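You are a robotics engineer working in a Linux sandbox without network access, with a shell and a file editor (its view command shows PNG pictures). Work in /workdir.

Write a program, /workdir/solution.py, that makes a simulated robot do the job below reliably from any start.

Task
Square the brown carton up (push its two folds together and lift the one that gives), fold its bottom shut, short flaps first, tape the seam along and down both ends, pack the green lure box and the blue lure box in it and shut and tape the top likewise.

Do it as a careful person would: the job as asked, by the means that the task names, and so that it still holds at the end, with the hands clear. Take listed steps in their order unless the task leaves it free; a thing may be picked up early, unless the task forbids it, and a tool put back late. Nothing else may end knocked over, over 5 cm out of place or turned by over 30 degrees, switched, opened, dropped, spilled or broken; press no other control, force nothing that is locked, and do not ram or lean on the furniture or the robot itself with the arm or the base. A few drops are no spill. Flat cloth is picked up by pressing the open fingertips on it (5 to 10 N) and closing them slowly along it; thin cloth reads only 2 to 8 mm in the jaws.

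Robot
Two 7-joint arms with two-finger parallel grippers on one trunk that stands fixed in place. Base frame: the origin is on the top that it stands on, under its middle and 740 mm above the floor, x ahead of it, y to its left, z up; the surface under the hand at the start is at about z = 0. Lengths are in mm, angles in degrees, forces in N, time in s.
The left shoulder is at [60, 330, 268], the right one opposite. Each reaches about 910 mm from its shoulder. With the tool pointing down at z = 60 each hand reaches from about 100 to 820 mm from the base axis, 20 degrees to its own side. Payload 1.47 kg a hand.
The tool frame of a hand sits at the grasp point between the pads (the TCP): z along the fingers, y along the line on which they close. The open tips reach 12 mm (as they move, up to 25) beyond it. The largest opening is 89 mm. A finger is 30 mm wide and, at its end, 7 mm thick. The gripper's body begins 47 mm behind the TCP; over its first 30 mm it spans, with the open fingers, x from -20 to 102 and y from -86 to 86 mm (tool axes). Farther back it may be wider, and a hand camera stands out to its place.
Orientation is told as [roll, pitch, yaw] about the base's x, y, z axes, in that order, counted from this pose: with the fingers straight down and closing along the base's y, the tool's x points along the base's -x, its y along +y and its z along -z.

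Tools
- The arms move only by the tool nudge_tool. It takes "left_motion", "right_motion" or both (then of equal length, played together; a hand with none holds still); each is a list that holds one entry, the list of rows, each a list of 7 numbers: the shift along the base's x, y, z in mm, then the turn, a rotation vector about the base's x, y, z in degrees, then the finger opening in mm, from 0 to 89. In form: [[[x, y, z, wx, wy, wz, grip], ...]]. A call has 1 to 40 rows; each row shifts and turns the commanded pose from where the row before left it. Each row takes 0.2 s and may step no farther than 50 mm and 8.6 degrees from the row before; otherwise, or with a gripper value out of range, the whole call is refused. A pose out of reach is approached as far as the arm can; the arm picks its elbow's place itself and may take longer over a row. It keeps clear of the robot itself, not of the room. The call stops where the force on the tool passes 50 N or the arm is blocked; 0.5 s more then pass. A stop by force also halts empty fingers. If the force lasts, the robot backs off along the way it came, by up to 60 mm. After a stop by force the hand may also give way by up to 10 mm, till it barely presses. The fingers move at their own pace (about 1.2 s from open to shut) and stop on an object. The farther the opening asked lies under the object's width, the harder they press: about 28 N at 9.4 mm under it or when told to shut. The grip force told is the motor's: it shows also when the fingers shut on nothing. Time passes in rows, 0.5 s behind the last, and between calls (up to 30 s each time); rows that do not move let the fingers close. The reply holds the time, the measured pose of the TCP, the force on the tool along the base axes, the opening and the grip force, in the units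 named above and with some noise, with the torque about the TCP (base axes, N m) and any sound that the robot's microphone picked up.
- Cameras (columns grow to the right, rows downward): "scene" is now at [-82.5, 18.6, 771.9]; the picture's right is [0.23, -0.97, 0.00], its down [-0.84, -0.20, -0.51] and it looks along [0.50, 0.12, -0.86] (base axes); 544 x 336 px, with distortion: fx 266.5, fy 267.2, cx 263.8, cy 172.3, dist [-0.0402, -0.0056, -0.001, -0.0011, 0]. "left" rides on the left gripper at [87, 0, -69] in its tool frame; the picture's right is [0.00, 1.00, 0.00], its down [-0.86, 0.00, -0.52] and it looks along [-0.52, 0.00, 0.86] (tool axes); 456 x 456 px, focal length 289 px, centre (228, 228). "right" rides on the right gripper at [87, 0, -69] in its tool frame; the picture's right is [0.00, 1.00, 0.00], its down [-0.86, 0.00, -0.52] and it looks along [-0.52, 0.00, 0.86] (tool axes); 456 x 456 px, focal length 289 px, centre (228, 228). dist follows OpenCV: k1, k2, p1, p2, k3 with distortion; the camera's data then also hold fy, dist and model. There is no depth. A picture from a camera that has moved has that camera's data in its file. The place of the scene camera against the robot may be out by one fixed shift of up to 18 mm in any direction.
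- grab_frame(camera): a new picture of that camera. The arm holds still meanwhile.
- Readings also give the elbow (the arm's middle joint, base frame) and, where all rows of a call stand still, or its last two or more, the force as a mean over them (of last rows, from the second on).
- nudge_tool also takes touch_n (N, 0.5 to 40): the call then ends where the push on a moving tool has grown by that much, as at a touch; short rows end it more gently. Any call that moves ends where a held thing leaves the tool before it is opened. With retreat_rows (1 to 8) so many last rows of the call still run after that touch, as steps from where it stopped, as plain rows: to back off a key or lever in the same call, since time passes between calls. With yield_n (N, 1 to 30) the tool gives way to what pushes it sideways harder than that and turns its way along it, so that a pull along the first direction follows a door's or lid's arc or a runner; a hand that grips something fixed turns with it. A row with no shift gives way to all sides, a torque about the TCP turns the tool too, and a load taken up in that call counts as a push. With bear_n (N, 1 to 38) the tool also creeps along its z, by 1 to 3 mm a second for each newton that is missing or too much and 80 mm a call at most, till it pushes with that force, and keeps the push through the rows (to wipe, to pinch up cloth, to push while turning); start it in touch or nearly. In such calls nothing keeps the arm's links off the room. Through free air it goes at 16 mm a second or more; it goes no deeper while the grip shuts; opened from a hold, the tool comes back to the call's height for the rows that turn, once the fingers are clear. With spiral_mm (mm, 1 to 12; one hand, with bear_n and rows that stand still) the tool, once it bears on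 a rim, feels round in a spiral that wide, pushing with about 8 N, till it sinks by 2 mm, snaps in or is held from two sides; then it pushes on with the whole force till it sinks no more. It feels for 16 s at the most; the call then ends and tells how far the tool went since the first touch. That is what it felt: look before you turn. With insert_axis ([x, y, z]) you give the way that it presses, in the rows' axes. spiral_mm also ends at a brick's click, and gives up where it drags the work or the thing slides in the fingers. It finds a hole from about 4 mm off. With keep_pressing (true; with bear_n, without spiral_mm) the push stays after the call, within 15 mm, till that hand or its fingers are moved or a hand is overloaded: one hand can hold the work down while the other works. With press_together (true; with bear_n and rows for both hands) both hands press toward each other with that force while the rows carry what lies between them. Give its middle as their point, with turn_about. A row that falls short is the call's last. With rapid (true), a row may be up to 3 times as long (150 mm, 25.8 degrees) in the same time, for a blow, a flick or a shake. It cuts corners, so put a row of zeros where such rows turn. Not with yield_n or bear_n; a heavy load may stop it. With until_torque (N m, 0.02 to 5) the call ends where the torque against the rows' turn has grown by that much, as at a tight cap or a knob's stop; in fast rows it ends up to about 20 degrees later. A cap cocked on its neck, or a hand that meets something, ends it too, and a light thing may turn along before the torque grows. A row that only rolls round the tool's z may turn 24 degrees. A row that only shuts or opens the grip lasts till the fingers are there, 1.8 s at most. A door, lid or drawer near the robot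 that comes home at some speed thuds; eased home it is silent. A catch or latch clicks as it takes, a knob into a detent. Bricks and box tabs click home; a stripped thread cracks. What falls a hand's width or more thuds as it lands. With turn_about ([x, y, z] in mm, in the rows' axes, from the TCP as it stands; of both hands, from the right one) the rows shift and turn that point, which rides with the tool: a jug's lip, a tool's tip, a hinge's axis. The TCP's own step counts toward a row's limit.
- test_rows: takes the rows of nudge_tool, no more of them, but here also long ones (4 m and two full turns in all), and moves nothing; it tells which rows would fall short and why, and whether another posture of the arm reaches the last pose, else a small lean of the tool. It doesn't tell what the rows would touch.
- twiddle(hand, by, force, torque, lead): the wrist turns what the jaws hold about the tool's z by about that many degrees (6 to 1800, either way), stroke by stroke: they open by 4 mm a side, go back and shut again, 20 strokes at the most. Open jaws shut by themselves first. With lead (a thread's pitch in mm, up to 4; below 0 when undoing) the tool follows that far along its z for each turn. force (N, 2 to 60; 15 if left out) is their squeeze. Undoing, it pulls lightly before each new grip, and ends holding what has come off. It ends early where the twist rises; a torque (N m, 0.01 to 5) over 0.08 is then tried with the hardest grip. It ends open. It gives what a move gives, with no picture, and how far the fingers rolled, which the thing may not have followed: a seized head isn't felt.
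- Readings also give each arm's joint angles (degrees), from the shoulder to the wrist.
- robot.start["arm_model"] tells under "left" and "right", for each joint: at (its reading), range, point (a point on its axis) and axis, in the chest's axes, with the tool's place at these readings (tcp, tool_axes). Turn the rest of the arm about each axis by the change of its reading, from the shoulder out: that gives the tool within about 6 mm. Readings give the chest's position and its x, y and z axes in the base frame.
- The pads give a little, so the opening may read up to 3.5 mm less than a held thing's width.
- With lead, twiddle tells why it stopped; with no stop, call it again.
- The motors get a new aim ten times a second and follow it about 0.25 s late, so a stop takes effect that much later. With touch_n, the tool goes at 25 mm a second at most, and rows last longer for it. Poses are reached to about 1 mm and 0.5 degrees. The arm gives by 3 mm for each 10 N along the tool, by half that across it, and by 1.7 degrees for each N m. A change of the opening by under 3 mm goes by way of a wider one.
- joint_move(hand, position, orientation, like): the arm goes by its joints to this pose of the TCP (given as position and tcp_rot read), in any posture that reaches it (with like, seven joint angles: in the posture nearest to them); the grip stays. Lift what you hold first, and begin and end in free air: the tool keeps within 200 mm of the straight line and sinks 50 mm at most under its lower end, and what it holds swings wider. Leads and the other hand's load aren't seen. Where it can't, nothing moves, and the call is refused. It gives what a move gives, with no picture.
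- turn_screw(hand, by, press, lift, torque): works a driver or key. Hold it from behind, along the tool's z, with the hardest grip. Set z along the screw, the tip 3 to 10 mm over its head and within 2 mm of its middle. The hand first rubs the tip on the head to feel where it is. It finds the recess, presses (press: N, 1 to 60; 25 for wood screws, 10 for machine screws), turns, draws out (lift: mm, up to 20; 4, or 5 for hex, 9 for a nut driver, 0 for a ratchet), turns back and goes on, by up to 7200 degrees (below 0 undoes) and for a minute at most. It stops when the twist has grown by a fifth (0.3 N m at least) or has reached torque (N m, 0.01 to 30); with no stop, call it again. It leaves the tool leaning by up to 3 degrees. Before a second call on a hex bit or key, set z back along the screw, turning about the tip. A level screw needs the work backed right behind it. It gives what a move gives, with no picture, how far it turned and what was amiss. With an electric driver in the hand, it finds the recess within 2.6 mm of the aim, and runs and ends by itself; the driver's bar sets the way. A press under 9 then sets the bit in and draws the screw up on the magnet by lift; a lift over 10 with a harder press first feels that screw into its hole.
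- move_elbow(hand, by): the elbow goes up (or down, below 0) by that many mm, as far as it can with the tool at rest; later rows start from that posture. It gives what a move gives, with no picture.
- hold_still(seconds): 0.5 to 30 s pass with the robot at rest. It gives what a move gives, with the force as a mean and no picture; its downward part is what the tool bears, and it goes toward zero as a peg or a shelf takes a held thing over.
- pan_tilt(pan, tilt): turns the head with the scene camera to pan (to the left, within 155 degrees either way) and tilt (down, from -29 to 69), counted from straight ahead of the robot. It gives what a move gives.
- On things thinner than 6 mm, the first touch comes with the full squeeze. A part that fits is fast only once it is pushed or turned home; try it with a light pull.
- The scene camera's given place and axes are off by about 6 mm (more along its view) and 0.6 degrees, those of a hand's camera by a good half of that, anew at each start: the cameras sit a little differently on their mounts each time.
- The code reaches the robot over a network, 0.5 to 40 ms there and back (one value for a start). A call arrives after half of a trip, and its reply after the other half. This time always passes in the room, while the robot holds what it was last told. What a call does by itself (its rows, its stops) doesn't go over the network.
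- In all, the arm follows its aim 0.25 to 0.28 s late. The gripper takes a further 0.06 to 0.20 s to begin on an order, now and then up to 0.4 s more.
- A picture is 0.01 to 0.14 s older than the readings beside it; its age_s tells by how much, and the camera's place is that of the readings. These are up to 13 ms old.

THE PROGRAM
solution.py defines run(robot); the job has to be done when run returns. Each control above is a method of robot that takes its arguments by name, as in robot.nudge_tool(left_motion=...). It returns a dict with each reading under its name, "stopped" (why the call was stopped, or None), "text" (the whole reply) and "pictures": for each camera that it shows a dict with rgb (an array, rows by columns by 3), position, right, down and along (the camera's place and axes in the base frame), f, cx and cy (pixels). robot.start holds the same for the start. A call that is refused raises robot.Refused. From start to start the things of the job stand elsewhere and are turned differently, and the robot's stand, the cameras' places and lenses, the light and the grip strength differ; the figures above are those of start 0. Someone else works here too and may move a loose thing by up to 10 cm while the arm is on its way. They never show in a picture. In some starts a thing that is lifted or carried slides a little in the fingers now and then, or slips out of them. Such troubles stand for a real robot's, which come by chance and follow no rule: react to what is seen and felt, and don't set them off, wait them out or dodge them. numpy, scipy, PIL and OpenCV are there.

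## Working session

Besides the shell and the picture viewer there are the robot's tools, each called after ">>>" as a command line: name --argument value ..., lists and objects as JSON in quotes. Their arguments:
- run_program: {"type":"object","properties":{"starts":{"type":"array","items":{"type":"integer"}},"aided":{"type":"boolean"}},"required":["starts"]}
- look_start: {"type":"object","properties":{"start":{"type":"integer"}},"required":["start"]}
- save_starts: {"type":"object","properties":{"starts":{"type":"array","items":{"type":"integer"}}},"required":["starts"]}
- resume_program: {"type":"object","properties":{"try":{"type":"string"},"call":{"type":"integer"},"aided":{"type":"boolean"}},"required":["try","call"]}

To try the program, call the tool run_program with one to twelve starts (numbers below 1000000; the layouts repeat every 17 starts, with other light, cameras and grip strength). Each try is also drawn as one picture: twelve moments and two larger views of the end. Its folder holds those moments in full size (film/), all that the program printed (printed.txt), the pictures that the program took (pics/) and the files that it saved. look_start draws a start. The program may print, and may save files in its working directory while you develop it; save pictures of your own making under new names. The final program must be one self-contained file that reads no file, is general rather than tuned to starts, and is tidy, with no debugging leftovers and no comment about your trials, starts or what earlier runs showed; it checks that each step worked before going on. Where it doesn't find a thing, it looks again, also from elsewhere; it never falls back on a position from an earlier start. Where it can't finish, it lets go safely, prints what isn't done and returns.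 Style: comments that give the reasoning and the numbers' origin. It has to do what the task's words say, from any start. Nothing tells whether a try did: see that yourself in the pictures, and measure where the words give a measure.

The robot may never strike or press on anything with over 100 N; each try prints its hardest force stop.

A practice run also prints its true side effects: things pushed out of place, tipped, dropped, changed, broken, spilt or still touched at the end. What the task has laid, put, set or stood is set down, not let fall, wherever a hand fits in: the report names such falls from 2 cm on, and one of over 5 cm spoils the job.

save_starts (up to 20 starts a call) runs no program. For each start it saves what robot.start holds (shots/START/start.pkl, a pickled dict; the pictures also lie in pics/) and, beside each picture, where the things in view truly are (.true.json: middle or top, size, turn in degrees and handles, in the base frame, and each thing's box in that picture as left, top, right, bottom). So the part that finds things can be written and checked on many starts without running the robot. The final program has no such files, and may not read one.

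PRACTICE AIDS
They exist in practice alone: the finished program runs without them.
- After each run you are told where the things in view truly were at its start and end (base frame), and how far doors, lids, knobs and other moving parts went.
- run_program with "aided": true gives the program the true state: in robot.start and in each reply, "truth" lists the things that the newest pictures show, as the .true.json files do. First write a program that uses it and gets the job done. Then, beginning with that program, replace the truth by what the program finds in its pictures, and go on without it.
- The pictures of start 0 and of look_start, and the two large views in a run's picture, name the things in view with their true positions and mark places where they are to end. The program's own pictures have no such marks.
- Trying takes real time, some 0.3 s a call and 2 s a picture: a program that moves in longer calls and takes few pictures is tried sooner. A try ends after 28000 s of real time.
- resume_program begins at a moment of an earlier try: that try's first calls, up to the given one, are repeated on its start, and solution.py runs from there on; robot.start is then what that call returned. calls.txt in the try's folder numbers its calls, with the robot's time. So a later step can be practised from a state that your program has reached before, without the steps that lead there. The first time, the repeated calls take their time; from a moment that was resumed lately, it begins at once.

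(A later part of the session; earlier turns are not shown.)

View /workdir/v/a.png

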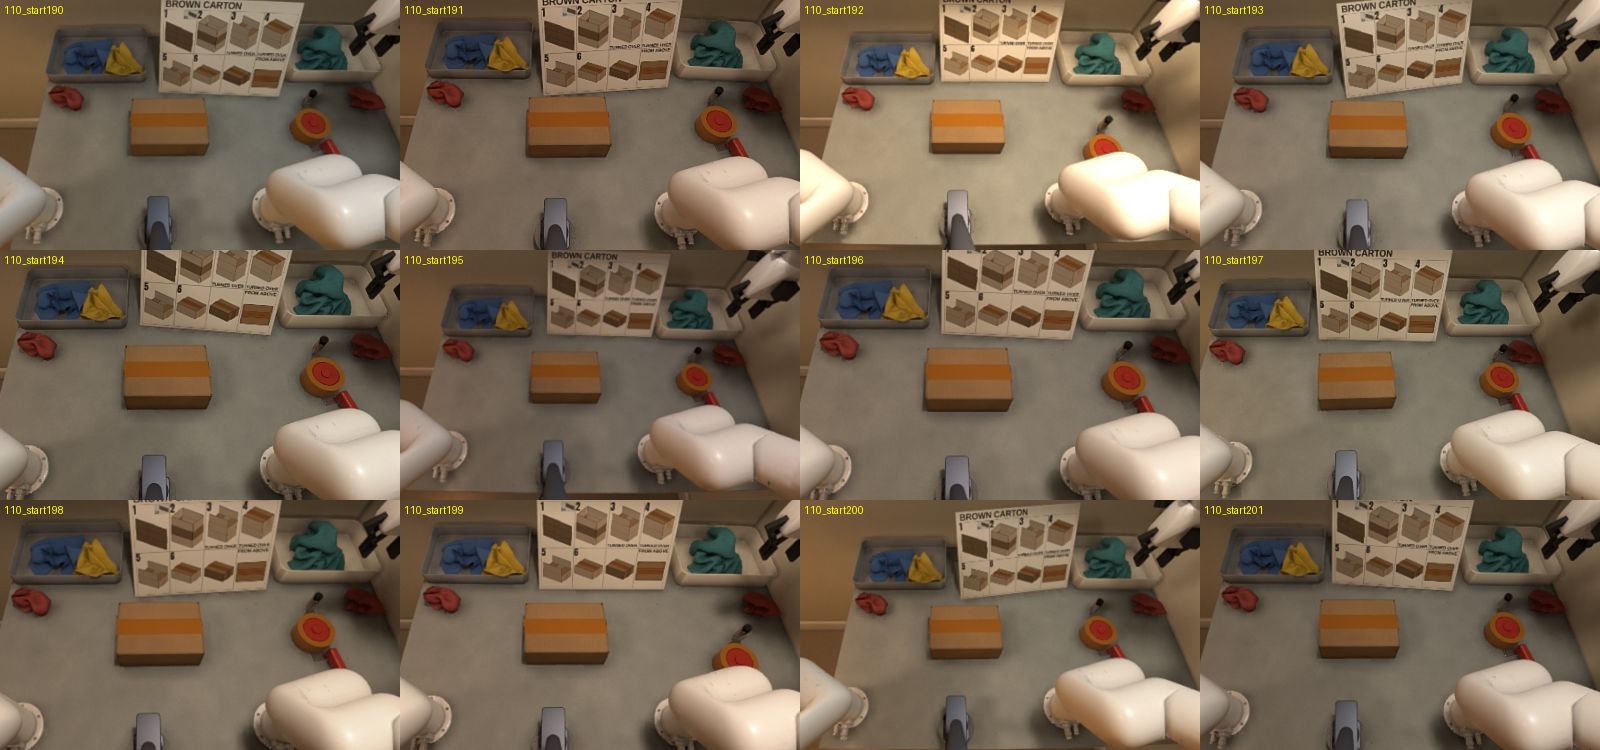

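View /workdir/runs/110_start191/film.png

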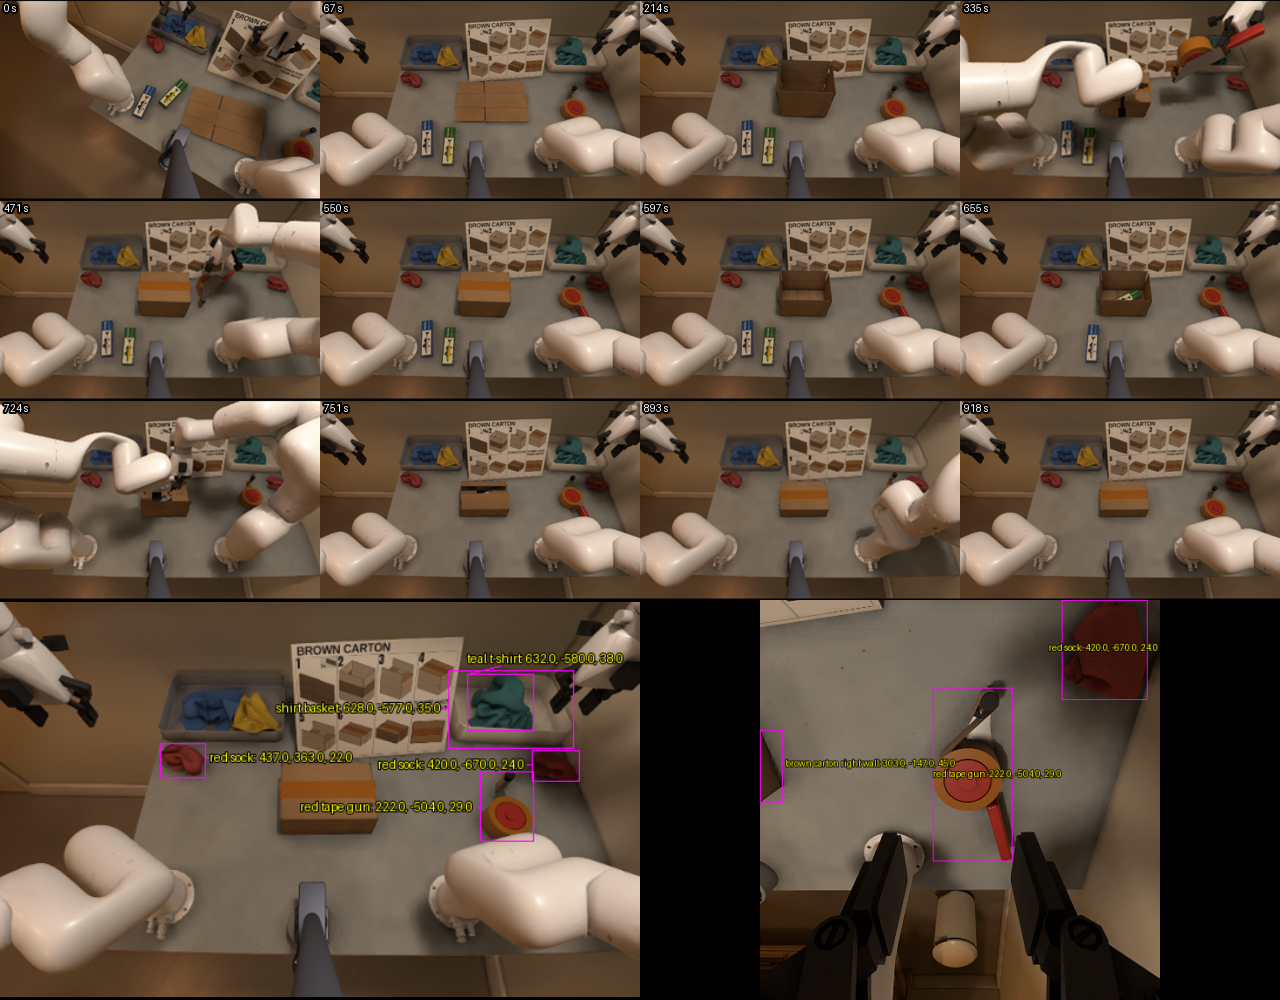

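```bash
cd /workdir; grep -n "def \|^class " solution.py | sed -n 1,220p | awk -F: '{printf "%s:%s; ", $1, $2}' | sed 's/    def //g; s/(self[^;]*;/;/g' ; echo; ls runs/110_start199/pics | grep png | tr '\n' ' '
```

```text
60:class Trouble(Exception); 64:def vec(*values); 68:def unit(v); 72:def cos(angle); 76:def sin(angle); 80:def wrap(angle, period=360); 84:def heading(yaw); 88:def yaw_of(v); 92:def level(point, z=0.); 96:def rot(axis, angle); 100:def turn_between(start, end); 104:def attitude(along, camera); 111:def upright(camera, lean=0.); 116:def looking_down(place, side); 122:def gun_axes(forward); 126:def gun_attitude(yaw, slope, roll); 131:def gun_in_hand(slant, grasp); 137:def tip_length(opening); 142:def on_tips(point, axes, opening=0.); 148:def shifted(pose, by); 152:def backed_off(pose, distance); 156:def swung(pose, pivot, turn); 160:def steps_between(start, end, step, turn); 165:def blend(start, end, count); 172:def block_distance(points, block); 179:def block_corners(block); 184:def block_between(low, high); 188:class Carton; 191:__init__; 197:in_place; 200:at; 203:block; 207:on_flap; 222:def lure_block(middle, along); 226:def flat_block(fold, across); 232:def rim(block); 240:def gap_between(one, other); 276:class Arm; 279:__init__; 295:forward; 305:solve; 318:balls; 331:clearance; 347:postures_for; 364:route_margin; 381:def rows_through(poses, opening); 386:class Rig; 389:__init__; 400:measured; 404:force; 407:width; 410:holds; 413:posture; 416:balls; 420:call; 427:wait; 430:move; 462:check_loads; 467:go; 470:shift; 473:set_grip; 476:press; 492:hold_down; 498:margin; 502:reaches; 507:travel; 516:travel_best; 524:rest; 529:assume; 554:joint_move; 581:def ramp(values, low, high); 585:def ring(middle, radius); 589:def sleeve(skew=0., short=0., far=0., near=0.,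 lower=0.); 608:def standing_shape(x, y, yaw, skew, waist, flaps); 612:def lying_shape(x, y, yaw, opened); 619:def gun_parts(origin, axes); 621:drum(middle, radius); 629:class View; 632:__init__; 649:project; 653:on_plane; 659:over_bench; 663:sample; 667:paint; 676:before_lens; 684:hide; 687:bench_tint; 695:sort_colours; 705:agreement; 713:fit; 716:search; 720:    centred(guess); 731:largest; 741:card; 747:find_lying; 761:slit; 769:find_standing; 783:lure_near; 807:find_lure; 815:find_gun; 817:    shape(x, y, yaw); 839:def fit_views(sights, start, spread, blurs); 842:outlines(values); 845:miss(values); 875:def find_fallen_gun(views); 879:pose(x, y, *angles); 884:share(points, layers); 890:fitted(guess); 891:    shape(*values); 894:    plate(view, values); 932:def finger_solids(opening); 938:class Eyes; 941:__init__; 947:picture; 973:from_above; 977:seek; 991:lying; 1003:standing; 1008:stands; 1014:taped; 1020:wall_up; 1026:lure; 1031:lure_below; 1039:lure_centred; 1047:holds_lure; 1051:    shows(view); 1061:gun; 1071:note_gun; 1074:all_round; 1082:fallen_gun; 1089:held_gun; 1095:    hub(slant, slid, offset); 1106:calibrate; 1124:    correction(values); 1127:    shape(*values); 1168:class Job; 1169:__init__; 1180:let_go; 1203:recover; 1205:    set_down(); 1218:tare; 1223:survey; 1238:slide; 1258:drag; 1261:    at(t, side, lean); 1271:on_lure(middle, camera, lean); 1277:lure_way; 1284:plan_lure; 1308:grasp_lure; 1335:lay_flat; 1349:carry_lure; 1353:    lower(pose); 1361:    release(opening); 1366:    put_back(); 1382:neighbours; 1386:parking_moves; 1394:    effort(name, place); 1399:    moves(name, beside, room=JAW_ROOM); 1411:set_aside; 1420:    bumps(goal, turn); 1428:see_lures; 1432:make_room; 1445:drag_way; 1459:place_flat; 1481:aim_camera; 1486:square_up; 1493:    edge_at(point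, axes); 1496:    lifted(angle); 1502:    swing(*angles); 1531:stand_up; 1566:    set_down(); 1581:set_square; 1593:shear; 1597:    pinch(hand, middle, across, skew); 1601:    way(hand, one, other); 1626:fold_pair; 1630:    at(hand, angle); 1645:fold_bottom; 1657:fold_top; 1664:    holder(angle); 1670:    short(angle); 1673:    far(angle); 1676:    near(angle); 1709:reach_gun; 1720:slide_gun; 1724:    way_for(origin, forward, turn); 1747:fetch_gun; 1777:drag_gun; 1782:tip_gun; 1796:flip_gun; 1801:    way_for(origin, axes, sign, lean); 1810:    room(grasp); 1836:lay_gun; 1843:    at(t, lean); 1859:take_gun; 1862:    way_for(origin, forward); 1882:hold_gun; 1886:check_gun; 1893:return_gun; 1912:tidy_gun; 1921:gun_at; 1929:roll; 1945:bring_gun; 1951:tack; 1955:    shutting(angle); 1980:strip; 1985:    through(*stations, step); 2015:tape; 2034:carton; 2043:carry_carton; 2052:    at(hand, t, gap=0.); 2067:    keep_squeeze(t, most); 2079:    set_down(); 2105:turn_over; 2119:pack; 2144:steps; 2154:def run(robot); 
000_left.png 000_right.png 000_scene.png 007_right.png 008_scene.png 009_scene.png 010_scene.png 012_left.png 015_scene.png 016_scene.png 017_scene.png 018_scene.png 022_right.png 028_right.png 039_scene.png 040_scene.png 041_scene.png 051_scene.png 052_scene.png 053_scene.png 054_scene.png 055_scene.png 057_left.png 060_left.png 064_scene.png 065_scene.png 066_scene.png 067_scene.png 068_scene.png 069_scene.png 092_scene.png 093_scene.png 094_scene.png 095_scene.png 096_scene.png 109_scene.png 110_scene.png 111_scene.png 112_scene.png 128_scene.png 129_scene.png 139_scene.png 150_scene.png 151_right.png 152_scene.png 153_scene.png 154_right.png 155_right.png 159_right.png 163_right.png 165_scene.png 181_right.png 203_right.png 242_right.png 252_scene.png 253_scene.png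 254_scene.png 255_scene.png 256_scene.png 257_scene.png 287_scene.png 288_scene.png 289_scene.png 290_scene.png 291_scene.png 292_scene.png 293_scene.png 294_scene.png 298_right.png 303_right.png 311_right.png 313_scene.png 314_scene.png 318_right.png 323_right.png 332_right.png 334_scene.png 363_scene.png 365_right.png 366_scene.png 367_scene.png 368_right.png 369_right.png 373_right.png 377_right.png 379_scene.png 393_right.png 414_right.png 451_right.png 460_scene.png 461_scene.png 462_right.png 463_right.png 
```

```bash
cd /workdir; sed -n 1690,2169p solution.py
```

```text
        if rig.go(RIGHT, *[far(a) for a in np.linspace(0, 54, 14)], touch_n=15):      # a crease alone takes 8
            raise Trouble('the far flap jams on a short one')
        rig.go(LEFT, shifted(rig.pose[LEFT], Z * 20 - ahead * 7), shifted(rig.pose[LEFT], Z * 110 - ahead * 35 + along * 40), step=15)
        rig.go(RIGHT, *[far(a) for a in np.linspace(60, 88, 6)])
        rig.press(RIGHT, -Z, HOLD_FORCE, 3, 20)
        rig.set_grip(left=60)
        rig.travel(LEFT, [shifted(near(0), Z * 70 - ahead * 25), near(0), near(78)], mind_other=False)
        rig.go(LEFT, shifted(near(0), -ahead * 20), *[near(a) for a in np.linspace(0, 78, 14)])
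        rig.wait(3)
        if np.linalg.norm(rig.force(LEFT)) < 2:
            raise Trouble('a hand has missed its flap')
        rig.move({hand: [flap(a) for a in np.linspace(78, 35, 8)] + [shifted(flap(35), outward * 20 + Z * 100)]
                  for hand, flap, outward in ((LEFT, near, -ahead), (RIGHT, far, ahead))})
        rig.rest(RIGHT, LEFT)
        if self.carton(HALF_SHUT, OPEN, AJAR).flaps != AJAR:
            raise Trouble('the long flaps stay up')

    # ----- taping -----

    def reach_gun(self, way_for, opening):
        """Hover at the first of the poses that way_for gives for the gun's place, and look again from there."""
        rig = self.rig
        place = self.eyes.gun()
        rig.set_grip(right=opening)
        rig.travel(RIGHT, way_for(*place))
        seen = self.eyes.gun(search=False)
        if np.linalg.norm(seen[0] - place[0]) > 25 or seen[1] @ place[1] < cos(12):
            raise Trouble('the tape gun is not where it was')
        return seen

    def slide_gun(self, goal):
        """Draw the gun over the bench by its knob, which the fingers can pinch from any side."""
        rig = self.rig

        def way_for(origin, forward, turn):
            stops = [(at + gun_axes(to) @ ROLL_AT, to) for at, to in ((origin, forward), goal)]
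            if forward @ goal[1] < cos(45):
                stops[1:1] = (TURNING_PLACE, forward), (TURNING_PLACE, goal[1])
            way = [on_tips(knob + Z * ROLL_TOP, upright(rot(Z, turn) @ to), 40) for knob, to in stops]
            return [shifted(way[0], Z * 70), *way, shifted(way[-1], Z * 50)]

        place = self.eyes.gun()
        turn = max(range(-150, 181, 30), key=lambda turn: min(
            rig.margin(RIGHT, way_for(*place, turn), [rig.things['carton']]), 30) - abs(turn) / 30)
        _, start, *way, _ = way_for(*self.reach_gun(lambda *place: way_for(*place, turn), 50), turn)
        rig.go(RIGHT, shifted(start, Z * 14))
        if not rig.go(RIGHT, shifted(start, -Z * 8), step=2, touch_n=3):
            raise Trouble('the fingers did not meet the tape gun')
        rig.shift(RIGHT, Z * 1.5)       # the tips reach farther as they shut
        rig.set_grip(right=0)
        if abs(rig.width(RIGHT) - 2 * KNOB_RADIUS) > 5:
            raise Trouble('the knob of the tape gun is not in the fingers')
        rig.go(RIGHT, *[(level(tcp, rig.pose[RIGHT][0][2]), axes) for tcp, axes in way], step=10)
        rig.set_grip(right=50)
        rig.shift(RIGHT, Z * 70)
        rig.rest(RIGHT)

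    def fetch_gun(self, waist):
        """See that the gun lies on its plate, to the right of the work. One that has slipped out may lie anyhow."""
        tried = None
        for _ in range(10):
            try:
                origin, forward = self.eyes.gun(search=False)
                axes = gun_axes(forward)
            except Trouble:
                self.eyes.standing(waist, SHUT, AJAR)       # it may have knocked the carton aside
                views = self.eyes.all_round()
                origin, axes = self.eyes.fallen_gun(views)
            up, others = axes[2, 2], [block for name, block in self.rig.things.items() if name != 'gun']
            if up > cos(10) and origin[1] < -440 and axes[:, 0] @ GUN_STATION[1] > cos(45):
                return
            unmoved = tried is not None and steps_between(tried, (origin, axes), 15, 15) == 1
            tried = None if unmoved else (origin, axes)
            try:
                if up > cos(10) and not unmoved:
                    self.slide_gun(GUN_STATION)
                elif abs(up) < sin(15) and not unmoved:
                    self.tip_gun(origin, axes, others)
                elif up < -cos(15) and not unmoved:
                    self.flip_gun(origin, axes, others, views)
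                else:       # it leans on something, or lies where there is no room to work on it
                    self.drag_gun(origin, axes)
            except Trouble as trouble:
                print(f'Could not fetch the tape gun: {trouble}.')
                self.let_go()
        raise Trouble('the tape gun does not come to lie as it should')

    def drag_gun(self, origin, axes):
        """The fingertips straddle the roll, which is 29 thick from its middle plane."""
        top = origin + axes @ (ROLL_AT + Z * 29) + Z * (29 * abs(axes[2, 2]) + 34 * np.hypot(*axes[2, :2]))
        self.drag(top, TURNING_PLACE, level(axes[:, 0]), np.clip(wrap(yaw_of(GUN_STATION[1]) - yaw_of(axes[:, 0])), -40, 40), 16)

    def tip_gun(self, origin, axes, others):
        """Push the gun from its edge over onto its plate, 15 under the roll's top. Once they touch, the fingertips
        rise as that spot does when it tips, or their friction would hold it down and it would only slide."""
        rig = self.rig
        push, start = -unit(level(axes[:, 2])), level(origin + axes @ (ROLL_AT + Z * 82), 2 * ROLL_RADIUS - 15)
        tools = [upright(rot(Z, turn) @ push, lean) for lean in (0, 25, -25) for turn in (180, 0, 90, -90)]
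        ways = [[on_tips(start + by, tool) for by in (Z * 110, 0, push * 30, push * 65 + Z * 14, push * 95 + Z * 14)]
                for tool in tools if tool[:, 2] @ push > -.1]
        rig.set_grip(right=0)
        if any(rig.go(RIGHT, pose, step=5, touch_n=10) for pose in ways[rig.travel_best(RIGHT, ways, others)][1:]):
            raise Trouble('there is no room to tip the tape gun over')
        rig.shift(RIGHT, Z * 130)
        rig.rest(RIGHT)

    def flip_gun(self, origin, axes, others, views):
        """Pinch the handle's end and lift it: the gun swivels between the pads till it hangs nose down.
        From there it can be laid on either side."""
        rig = self.rig

        def way_for(origin, axes, sign, lean):
            forward, roll = unit(level(axes[:, 0])), origin + axes @ ROLL_AT
            tool = upright(forward * sign, lean)
            grasp = backed_off((origin + axes @ GUN_END, tool), 10)     # mid-pad
            grasp = shifted(grasp, Z * max(on_tips(Z * 2, tool, 22)[0][2] - grasp[0][2], 0))
            # It hangs 290 long, and from the left it must pass over the carton.
            hanging = vec(min(roll[0], 370), roll[1], 340 if roll[1] < -170 else 490), upright(forward * sign)
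            return [backed_off(grasp, 90), grasp, shifted(grasp, Z * 10), hanging]

        def room(grasp):
            balls = np.vstack([OPEN_JAWS, HAND_BALLS])
            roll = origin + axes @ (ROLL_AT + Z * 29), axes, vec(ROLL_RADIUS, ROLL_RADIUS, 29) + 8
            return min((block_distance(grasp[0] + balls[:, :3] @ grasp[1].T, block) - balls[:, 3]).min() for block in [roll, *ROOM, *others])

        pinches = [(sign, lean) for lean in (0, 15, -15, 30, -30, 45, -45) for sign in (1, -1)
                   if room(way_for(origin, axes, sign, lean)[1]) > LEAST_MARGIN]
        ways = [way_for(origin, axes, *pinch) for pinch in pinches]
        rig.set_grip(right=70)
        sign, lean = pinches[rig.travel_best(RIGHT, ways, others)]
        seen = self.eyes.fallen_gun(views + [self.eyes.picture(RIGHT, NOT_GUN)])
        if np.linalg.norm(seen[0] - origin) > 30 or np.linalg.norm(turn_between(axes, seen[1])) > 30:
            raise Trouble('the tape gun is not where it was')
        before, grasp, *lift = way_for(*seen, sign, lean)
        rig.go(RIGHT, before)
        if rig.go(RIGHT, grasp, step=5, touch_n=6):
            raise Trouble('the fingers landed on something by the tape gun')
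        rig.set_grip(right=0)
        if abs(rig.width(RIGHT) - HANDLE_SIZE[1]) > 4:
            raise Trouble('the tape gun is not in the fingers')
        del rig.things['gun']
        rig.load[RIGHT] = np.array([[0, 0, 70, 25], [0, 0, 165, 70], [0, 0, 245, 45]])
        self.put_back = lambda: rig.holds(RIGHT) and self.lay_gun(-sign)
        rig.go(RIGHT, *lift, step=15, settle=4)
        self.put_back()

    def lay_gun(self, sign):
        """Lower the hanging gun onto its nose at the station, and lay its handle back. sign tells whether
        the camera is then toward its nose."""
        rig = self.rig
        place, forward = GUN_STATION
        axes = gun_axes(forward)

        def at(t, lean):
            """The nose is drawn along a little, for it would jam if it were pushed."""
            pinch = place + axes @ (ROLLER_AT + rot(Y, (1 - t) * 80) @ (GUN_END - ROLLER_AT)) + Z * 35 * (1 - t) ** 2
            return backed_off((pinch, upright(forward * sign, -lean * sign)), 10)

        # The pads' friction holds it off plumb by up to 30 degrees; swinging the hand puts that on the right side.
        way = [shifted(at(0, -22), Z * 20 - forward * 50), shifted(at(0, 40), Z * 20)]
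        way += [at(t, 40 - 30 * t ** 2) for t in np.linspace(0, 1, 13)]
        rig.travel(RIGHT, way)
        rig.go(RIGHT, *way[1:], step=12)
        self.put_back, rig.load[RIGHT] = None, NO_LOAD
        rig.set_grip(right=60)
        rig.go(RIGHT, backed_off(rig.pose[RIGHT], 90), step=25)
        self.eyes.note_gun(place, axes)
        rig.rest(RIGHT)

    def take_gun(self):
        rig = self.rig

        def way_for(origin, forward):
            grasp = origin + gun_axes(forward) @ GUN_GRASP, upright(forward, -GUN_SLANT)
            return [shifted(backed_off(grasp, 45), Z * 45), backed_off(grasp, 45), grasp, shifted(grasp, GUN_LIFT)]

        origin, forward = self.eyes.gun()
        if rig.margin(RIGHT, way_for(origin, forward)) < 12 or origin[0] > 300:
            self.slide_gun(GUN_STATION)
        place = self.reach_gun(way_for, 60)
        _, before, grasp, lifted = way_for(*place)
        rig.go(RIGHT, before)
        if rig.go(RIGHT, grasp, step=5, touch_n=6):
            raise Trouble('the fingers landed on the tape gun')
        rig.set_grip(right=0)
        if abs(rig.width(RIGHT) - HANDLE_SIZE[1]) > 4:
            raise Trouble('the tape gun is not in the fingers')
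        self.hold_gun(*self.eyes.held_gun(on_bench=True))
        del rig.things['gun']
        self.put_back = lambda: rig.holds(RIGHT) and self.return_gun(*place)
        rig.go(RIGHT, lifted, step=25, settle=4)

    def hold_gun(self, slant, grasp):
        origin, axes = self.gun_in_hand = gun_in_hand(slant, grasp)
        self.rig.load[RIGHT] = np.array([[*(origin + axes @ vec(*at)), radius] for *at, radius in GUN_BALLS])

    def check_gun(self):
        """The gun may have turned or slid in the fingers, and tape only takes if the roller lies flat."""
        slant, grasp = self.eyes.held_gun()
        self.hold_gun(slant, grasp)
        if abs(slant - GUN_SLANT) > 8 or np.linalg.norm(grasp - GUN_GRASP) > 12:
            raise Trouble('the tape gun has slid in the fingers')

    def return_gun(self, place, forward):
        rig = self.rig
        try:
            self.hold_gun(*self.eyes.held_gun())
        except Trouble:     # it has slid so far that it dangles from the handle's end
            return self.lay_gun(1)
        origin, axes = self.gun_in_hand
        tool = gun_axes(forward) @ axes.T
        end = place - tool @ origin, tool
        rig.travel(RIGHT, [shifted(end, GUN_LIFT), shifted(end, Z * 20), end, backed_off(end, 45)])
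        rig.go(RIGHT, shifted(end, Z * 20), step=30)
        if not rig.shift(RIGHT, -Z * 45, step=3, touch_n=5):
            raise Trouble('the tape gun found no ground')
        self.put_back, rig.load[RIGHT] = None, NO_LOAD
        rig.set_grip(right=55)
        rig.go(RIGHT, backed_off(rig.pose[RIGHT], 40), shifted(backed_off(rig.pose[RIGHT], 45), Z * 50), step=25)
        self.eyes.note_gun(place, gun_axes(forward))
        rig.rest(RIGHT)

    def tidy_gun(self):
        self.fetch_gun(HALF_SHUT)
        for _ in range(3):
            origin, forward = self.eyes.gun()
            if np.linalg.norm(origin - self.gun_home[0]) < 25 and forward @ self.gun_home[1] > cos(15):
                return
            self.slide_gun(self.gun_home)
        raise Trouble('the tape gun is not back in its place')

    def gun_at(self, carton, along, height, rise):
        """The right hand's pose for the roller's middle over the seam's line and above the top. The gun
        moves to the right, and its handle has risen so far from that way."""
        forward, axle = carton.along * cos(rise) - Z * sin(rise), np.cross(carton.along, Z)
        origin, axes = self.gun_in_hand
        tool = np.column_stack([forward, np.cross(axle, forward), axle]) @ axes.T
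        return carton.at(0, along, carton.top + height) - tool @ (origin + axes @ ROLLER_AT), tool

    def roll(self, by, count, push, stiffness, free):
        """Roll along in some stretches, and set the roller's push anew after each."""
        rig, force = self.rig, TOP_FORCE if push[2] else END_FORCE
        try:
            rig.press(RIGHT, push, force, stiffness, 35, free)
            for _ in range(3):      # tape rips off the roll as soon as it has taken
                if 'rip' not in rig.sounds:
                    rig.shift(RIGHT, push, settle=3)
            for _ in range(count):
                rig.shift(RIGHT, by / count, step=6, settle=3)
                rig.press(RIGHT, push, force, stiffness, 12, free)
        except Trouble:
            if rig.holds(RIGHT):        # part the tape while the carton is still held
                rig.go(RIGHT, shifted(rig.pose[RIGHT], -push * 30), shifted(rig.pose[RIGHT], Z * 110 - level(push) * 80), step=20)
            raise

    def bring_gun(self, carton):
        """To the start of the tack, in a posture from which the whole strip can be laid as well."""
        stations = [(-70, 90, 45), (-10, 12, 45), (-190, 80, 45), *TO_LEFT_END, (ROLLER_OUT, 15, 80), (-END, 12, 45),
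                    (-ROLLER_OUT, -RIGHT_TAIL, 40), (-ROLLER_OUT - 110, 110, 40)]
        self.rig.travel(RIGHT, [self.gun_at(carton, *station) for station in stations], mind_other=False)

    def tack(self, carton):
        """The left hand shuts the long flaps, and a short piece of tape takes over from it."""
        rig = self.rig

        def shutting(angle):
            """A fingertip on each long flap, 50 from its crease."""
            opening = min(SHORT - 100 * sin(angle), 89)
            return on_tips(carton.at(0, 80, carton.top + 50 * cos(angle)), upright(carton.along, 14), opening), opening

        rig.set_grip(left=89)
        rig.travel(LEFT, [shifted(shutting(0)[0], Z * 60), shutting(90)[0]])
        for angle in (30, 45, 57, 70, 85):
            pose, opening = shutting(angle)
            rig.go(LEFT, pose, grip=opening, step=8)
        rig.hold_down(LEFT, 30)
        if abs(rig.measured(LEFT)[0][2] - shutting(90)[0][0][2]) > 7:
            raise Trouble('the long flaps do not lie flat')
        self.bring_gun(carton)
        self.check_gun()
        rig.go(RIGHT, self.gun_at(carton, -10, 22, 45), step=25)
        rig.sounds.clear()
        self.roll(-carton.along * 90, 2, -Z, 1.8, self.tare(RIGHT))
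        rig.go(RIGHT, self.gun_at(carton, -110, 30, 45), self.gun_at(carton, -190, 80, 45), step=20)
        rig.shift(LEFT, Z * 60, step=20)
        if rig.sounds.count('rip') < 2:       # the roll gives one for about each 25 mm
            raise Trouble('the tape did not take')
        carton.flaps = SHUT
        rig.things['carton'] = carton.block()

    def strip(self, carton):
        """One strip up the left end, along the seam and down the right end."""
        rig = self.rig
        way, out = -carton.along, ROLLER_OUT

        def through(*stations, step):
            rig.go(RIGHT, *[self.gun_at(carton, *station) for station in stations], step=step)

        # The left hand bears on the near flap's crease, where the gun passes it.
        hold = on_tips(carton.at(-66, 20, carton.top), upright(-carton.ahead, 28), 89)
        rig.set_grip(left=89)
        rig.travel(LEFT, [shifted(hold, Z * 60), hold])
        rig.go(LEFT, shifted(hold, Z * 3), step=15)
        rig.hold_down(LEFT, 30)
        self.check_gun()
        through(*TO_LEFT_END, step=30)
        free = self.tare(RIGHT)
        rig.sounds.clear()
        self.roll(Z * (LEFT_TAIL - 12), 3, way, 1.2, free)
        # Round each corner the roller is lifted off, for it would jam on the step between wall and flaps.
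        through((out + 4, -12, 92), (out + 4, 18, 80), (END - 17, 18, 55), step=12)
        began, heard = rig.sounds[-1:] == ['rip'], len(rig.sounds)
        self.roll(way * (2 * END - 30), 5, -Z, 1.9, free)
        through((13 - END, 18, 50), (-out - 4, 18, 40), (-out - 4, -13, 40), step=12)
        whole = began and 'snap' not in rig.sounds[heard:]
        rig.sounds.clear()
        self.roll(-Z * (RIGHT_TAIL - 13), 2, -way, 1.7, free)
        self.strip_laid = whole and rig.sounds[:1] == ['rip']
        # Drawn off the wall, the tape parts on the blade.
        through((-out - 30, -RIGHT_TAIL, 40), (-out - 80, 70 - RIGHT_TAIL, 40), (-out - 110, 110, 40), step=20)
        rig.go(LEFT, shifted(hold, Z * 30), shifted(hold, Z * 80), step=20)
        rig.rest(LEFT)
        if not self.strip_laid:
            raise Trouble('the tape did not run from end to end')

    def tape(self, waist):
        self.fetch_gun(waist)
        if not self.strip_laid:
            tacked = self.eyes.taped(self.carton(waist, AJAR)).sum() >= 5
            self.take_gun()
            carton = self.eyes.standing(waist, SHUT if tacked else AJAR)
            if tacked:
                self.bring_gun(carton)
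            else:
                self.tack(carton)
            self.strip(carton)
            self.put_back()
        whole = self.eyes.taped(self.eyes.standing(waist, SHUT)).all()
        self.strip_laid = False
        if not whole:
            raise Trouble('the seam is not taped all along')

    # ----- turning over and packing -----

    def carton(self, waist, *stages):
        """The standing carton. If it has been pushed from the work place, it is taken back there first."""
        carton = self.eyes.standing(waist, *stages)
        if not carton.in_place():
            self.make_room()
            self.carry_carton(carton)
            carton = self.eyes.standing(waist, *stages)
        return carton

    def carry_carton(self, carton, roll=0):
        """Squeeze the end walls between the fingertips and take the carton to the work place. On the
        way it may roll toward the robot, by 180 degrees or by the last 90 of them."""
        rig = self.rig
        squeeze = {LEFT: 0., RIGHT: 0.}
        # Its middle goes just high enough for its corners and the hands to clear the bench.
        heights = {0: carton.waist + vec(0, 10, 10, 10, 10), 90: (carton.waist, 100, 110, 90, HALF_SHUT + 10),
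                   180: (HALF_OPEN, 155, 155, 125, HALF_SHUT + 10)}[roll]

        def at(hand, t, gap=0.):
            # The wrists stay above and ahead of the fingertips all the way, so the hands tilt over
            # from one edge of their tips to the other.
            yaw, rolled = rot(Z, wrap(90 - yaw_of(carton.along)) * t), 180 - roll * (1 - t) if roll else 0
            inward, up = -SIDE[hand] * (yaw @ carton.along), yaw @ rot(carton.along, 20 - rolled) @ Z
            tilt = np.interp(rolled, (0, 76, 180), (45, 0, -38)) if roll else 70
            axes, edge = attitude(inward * cos(tilt) - up * sin(tilt), -up), 15 * np.sign(tilt)
            middle = level(carton.middle + (WORK_PLACE - carton.middle) * t, np.interp(t, (0, .15, .5, .8, 1), heights))
            if roll == 180:     # farther out, or the wrists would come too near the shoulders
                middle += X * 50 * sin(rolled)
            if roll == 90:      # the hands begin level, and hold it above its middle to keep off the bench
                middle += yaw @ rot(carton.along, -90 * t) @ Z * 25
            touch = middle - inward * (END + gap - squeeze[hand]) + up * edge
            return touch - axes @ vec(-edge, 0, tip_length(60)), axes

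        def keep_squeeze(t, most):
            for _ in range(10):
                missing = 14 - sum(SIDE[hand] * rig.force(hand)[1] for hand in HANDS) / 2
                if abs(missing) < 2.5:
                    return
                for hand in HANDS:
                    squeeze[hand] += np.clip(missing / 5, -2, 2)
                if squeeze[LEFT] > most:
                    break
                rig.move({hand: [at(hand, t)] for hand in HANDS}, settle=2)
            raise Trouble('the hands have no hold on the carton')

        def set_down():
            free = sum(rig.force(hand)[2] for hand in HANDS)
            room = min((middles[:, 2] - radii).min() for middles, radii in map(rig.balls, HANDS))
            for _ in range(int(room / 2)):
                rig.move({hand: [shifted(rig.pose[hand], -Z * 2)] for hand in HANDS}, settle=3)
                if sum(rig.force(hand)[2] for hand in HANDS) > free + 3:
                    break
            self.put_back = None
            rig.move({hand: [shifted(rig.pose[hand], Y * SIDE[hand] * 25), shifted(rig.pose[hand], vec(0, SIDE[hand] * 45, 130))]
                      for hand in HANDS}, step=20)

        rig.set_grip(left=60, right=60)
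        for hand in HANDS:
            rig.travel(hand, [shifted(at(hand, 0, 40), Z * 80)] + [at(hand, t) for t in np.linspace(0, 1, 13)])
        rig.move({hand: [at(hand, 0, 25), at(hand, 0, 4)] for hand in HANDS}, step=20)
        rig.move({hand: [at(hand, 0)] for hand in HANDS}, step=2, settle=2)
        self.put_back = set_down
        keep_squeeze(0, 15)
        most = squeeze[LEFT] + 7        # if it takes more, the fingertips have slid off the walls
        for leg in np.linspace(0, 1, 31)[1:].reshape(6, 5):
            rig.move({hand: [at(hand, t) for t in leg] for hand in HANDS}, step=15, settle=2)
            keep_squeeze(leg[-1], most)
        set_down()
        rig.things['carton'] = Carton(WORK_PLACE, Y, HALF_SHUT if roll else carton.waist).block()
        rig.rest(RIGHT, LEFT)

    def turn_over(self):
        """If it slides in the hands on the way, it is set down on a long wall and rolled on from there."""
        for _ in range(4):
            self.make_room()
            carton = self.eyes.standing(HALF_OPEN, SHUT)      # its outline is much the same whichever side is up
            if self.eyes.taped(carton).mean() > .5:
                roll = 180
            elif self.eyes.wall_up(carton):
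                roll, carton = 90, Carton(carton.at((HALF_SHUT - HALF_OPEN) / 2, 0, 0), carton.along, SHORT / 2 + CARD)
            else:
                return
            self.carry_carton(carton, roll if carton.in_place() else 0)
        raise Trouble('the carton has not turned over')

    def pack(self, name):
        """The knuckles are as wide as the carton, and would lift it on their way out. So the hand goes
        in turned by 30 degrees, which leaves 4 mm on each side, and one box lies on the other."""
        rig = self.rig
        for _ in range(4):
            carton = self.carton(HALF_SHUT, OPEN)
            middle, along = carton.at(0, 0, 2 * CARD + LURE_BOX[2] * (LURES.index(name) + .5)), rot(Z, 30) @ carton.along
            if name in self.over_carton and self.eyes.holds_lure(carton, name):
                break
            self.see_lures()
            plan = self.plan_lure(name, [(middle - carton.along * 6 * sign, along * sign) for sign in (1, -1)], 190, (0,))
            if plan[0] < 5:
                self.set_aside(name)
                continue
            self.over_carton.add(name)
            hand = self.carry_lure(name, plan, 190, 56)
            seen = self.eyes.lure_below(hand, lure_block(middle, along), (36, 24))
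            rig.rest(hand)
            if seen:
                break
        else:
            raise Trouble(f'the {name} lure box is not in the carton')
        rig.things[name] = lure_block(middle, along)
        self.loose.remove(name)

    def steps(self):
        return [('look over the bench', self.survey), ('slide the carton into place and set the head camera', self.aim_camera),
                ('square the carton up', self.square_up), ('stand it bottom up', self.stand_up),
                ('set it square', self.set_square), ('fold the bottom', self.fold_bottom),
                ('tape the bottom', lambda: self.tape(HALF_OPEN)),
                ('turn the carton over', self.turn_over), ('pack the green lure box', lambda: self.pack('green')),
                ('pack the blue lure box', lambda: self.pack('blue')), ('fold the top', self.fold_top),
                ('tape the top', lambda: self.tape(HALF_SHUT)), ('put the tape gun back', self.tidy_gun)]


def run(robot):
    """Do the steps in their order. Each looks first, so one that went wrong is simply tried again."""
    job = Job(robot)
    steps = job.steps()
    for index, (name, step) in enumerate(steps):
        for _ in range(ATTEMPTS):
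            try:
                step()
                break
            except (Trouble, robot.Refused, ValueError, cv2.error) as trouble:      # a strange picture may break a fit
                print(f'Could not {name}: {trouble}.')
                job.recover()
        else:
            print('Not done:', '; '.join(name for name, _ in steps[index:]))
            return
    print('The carton is packed and taped.')
```

```bash
cd /workdir/dev; ls; cat b; grep -ln "inspect\|tail" h_*.py | head; for s in 191 192 193 194 195 196 197 198 199 200 201; do echo -n "$s: "; tail -1 ../runs/110_start$s/calls.txt; done; sed -n 1,60p ../solution.py
```

```text
b
c1.py
crop
ds.py
e1.py
e10.py
e107.py
e108.py
e109.py
e11.py
e110.py
e12.py
e13.py
e14.py
e14b.py
e15.py
e16.py
e17.py
e18.py
e19.py
e2.py
e20.py
e21.py
e22.py
e23.py
e24.py
e25.py
e26.py
e27.py
e28.py
e29.py
e3.py
e30.py
e31.py
e32.py
e33.py
e34.py
e35.py
e36.py
e37.py
e38.py
e39.py
e4.py
e40.py
e5.py
e6.py
e7.py
e8.py
e9.py
ed.py
ends.py
fake.py
ff
g1.py
g2.py
g3.py
g4.py
g5.py
g6.py
g7.py
g8.py
h_abort.py
h_adv.py
h_catch.py
h_cycles.py
h_drop.py
h_edge.py
h_film.py
h_flip.py
h_gunfilm.py
h_held.py
h_laid.py
h_noleaf.py
h_once.py
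h_push.py
h_spy.py
h_stop.py
h_tails.py
harness.py
held.py
kin.py
last
lg
lib0.py
mc.py
mc_dbg.py
mc_dbg2.py
mc_gun.py
mc_map.py
mc_sl.py
mcs
mk.sh
mont.py
mv.py
off.py
ov.py
plan.py
pr
scan.py
sm
sp.py
starts.py
t.py
t1.py
t10.py
t11.py
t12.py
t13.py
t14.py
t15.py
t16.py
t17.py
t18.py
t19.py
t2.py
t20.py
t21.py
t22.py
t23.py
t24.py
t25.py
t26.py
t27.py
t28.py
t29.py
t3.py
t30.py
t31.py
t32.py
t33.py
t34.py
t35.py
t36.py
t37.py
t38.py
t39.py
t4.py
t5.py
t6.py
t7.py
t8.py
t9.py
tails.py
tr
truth_eyes.py
vis0.py
vt.py
why.py
x1.py
x2.py
#!/bin/bash
# b first last call0 [extra files]: build solution.py (FROM=run for resumes)
cd /workdir; f=$1; l=$2; c=$3; shift 3
( cat src/a_geom.py src/b_arm.py src/c_eyes.py src/d_job.py src/e_run.py dev/harness.py; for x in "$@"; do cat dev/$x; done; echo "FIRST,LAST,CALL0,FROM=$f,$l,$c,'$FROM'" ) > solution.py; python3 -m py_compile solution.py && echo ok
191: 517 917.8 s grab_frame
192: 439 791.3 s grab_frame
193: 466 814.3 s grab_frame
194: 427 762.6 s grab_frame
195: 486 834.1 s grab_frame
196: 474 818.0 s grab_frame
197: 464 813.5 s grab_frame
198: 445 778.1 s grab_frame
199: 427 765.5 s grab_frame
200: 474 830.2 s grab_frame
201: 458 800.1 s grab_frame
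"""Square up a flat carton, tape its bottom, pack two lure boxes and tape its top.

Lengths are in mm, angles in degrees and forces in N, all in the robot's base frame.
A pose is a pair (TCP, matrix whose columns are the tool's axes).
"""
import contextlib
import itertools
import re

import cv2
import numpy as np
from scipy.spatial.transform import Rotation

X, Y, Z = np.eye(3)
LEFT, RIGHT = HANDS = ('left', 'right')
SIDE = {LEFT: 1, RIGHT: -1}
OTHER = {LEFT: RIGHT, RIGHT: LEFT}
TOOL_DOWN = np.diag([-1., 1., -1.])       # the attitude that roll, pitch and yaw count from

# The carton, as measured with the hand cameras.
LONG, SHORT, CARD = 220., 150., 4.        # inside lengths of its walls; thickness of the card
FLAP = 76.                                # from a flap's crease to its edge
LONG_CREASE, SHORT_CREASE = 43.3, 39.3    # the flaps' creases, from the middle of the walls
HALF_OPEN = LONG_CREASE + FLAP            # height of that middle when it stands on open flaps
HALF_SHUT = LONG_CREASE + CARD / 2        # and when it stands on shut ones
END = LONG / 2 + CARD                     # from the middle to the outside of an end wall
FLAT = LONG + SHORT                       # from fold to fold while it is flat
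# How far the upper flaps (the short ones, the far one, the near one) are folded in at each stage.
OPEN, SHORT_IN, AJAR, SHUT = (0, 0, 0), (80, 0, 0), (87, 45, 45), (90, 90, 90)
LURE_BOX = np.array([165., 50., 32.])
LURE_ON_SIDE = LURE_BOX[[0, 2, 1]]
LURES = ('green', 'blue')

# The tape gun lies on its side. Its axes: a from handle to roller, c up, b = c x a; the origin is
# on the bench under the middle of its outline.
ROLL_AT, ROLL_RADIUS, HUB_RADIUS, ROLL_TOP = np.array([37., 10., 0.]), 56., 38., 54.
KNOB_RADIUS = 14.                         # it stands 4 mm proud of the hub, over the centre of mass
ROLLER_AT, ROLLER_RADIUS = np.array([141., -50., 29.]), 12.5
HANDLE_AT, HANDLE_SIZE = np.array([-88., -17., 29.]), np.array([126., 22., 30.])
TAPE_RUN = np.array([[84., 40., 0.], [132., -42., 0.]])       # from the roll to the roller
GUN_PLATE = np.array([[-38., -30., 0.], [-38., 24., 0.], [70., 24., 0.], [150., -42., 0.], [143., -60., 0.]])
GUN_BALLS = [(141, -50, 29, 28), (100, -30, 29, 35), (34, 10, 29, 62), (-70, -17, 29, 20),
             (-110, -17, 29, 20), (-145, -17, 29, 20)]     # middles and radii that cover it
GUN_GRASP = np.array([-51., -17., 31.5])  # as near to the roll as the fingers fit
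# The fingers slant along the handle, so that the wrist is above the gun while taping. At 47 degrees
# the handle's end meets the palm, which keeps the gun's weight from turning it any farther.
GUN_SLANT = 45.5
GUN_END = np.array([-130., -17., 29.])    # pinched here, the handle's end swings past the palm
# How it can come to rest, as (slope, roll): on its plate, upside down, on roll and roller, on roll and
# handle; and roughly so on its back, or leaning on something.
RESTING = [(0, 0), (-4, 180), (48, -90), (-21, -90)]
LEANING = [(0, 90), (35, -45), (35, -135), (15, 0), (15, 180)]

# Places chosen so that both arms reach all that they must with room to spare.
SQUARING_FOLD = np.array([320., 105., 0.])    # the flat carton's left fold
DRAG_AT = 130.                                # from there to the fingers that slide it
WORK_PLACE = np.array([300., -35., 0.])       # the standing carton, its long side along y


class Trouble(Exception):
```

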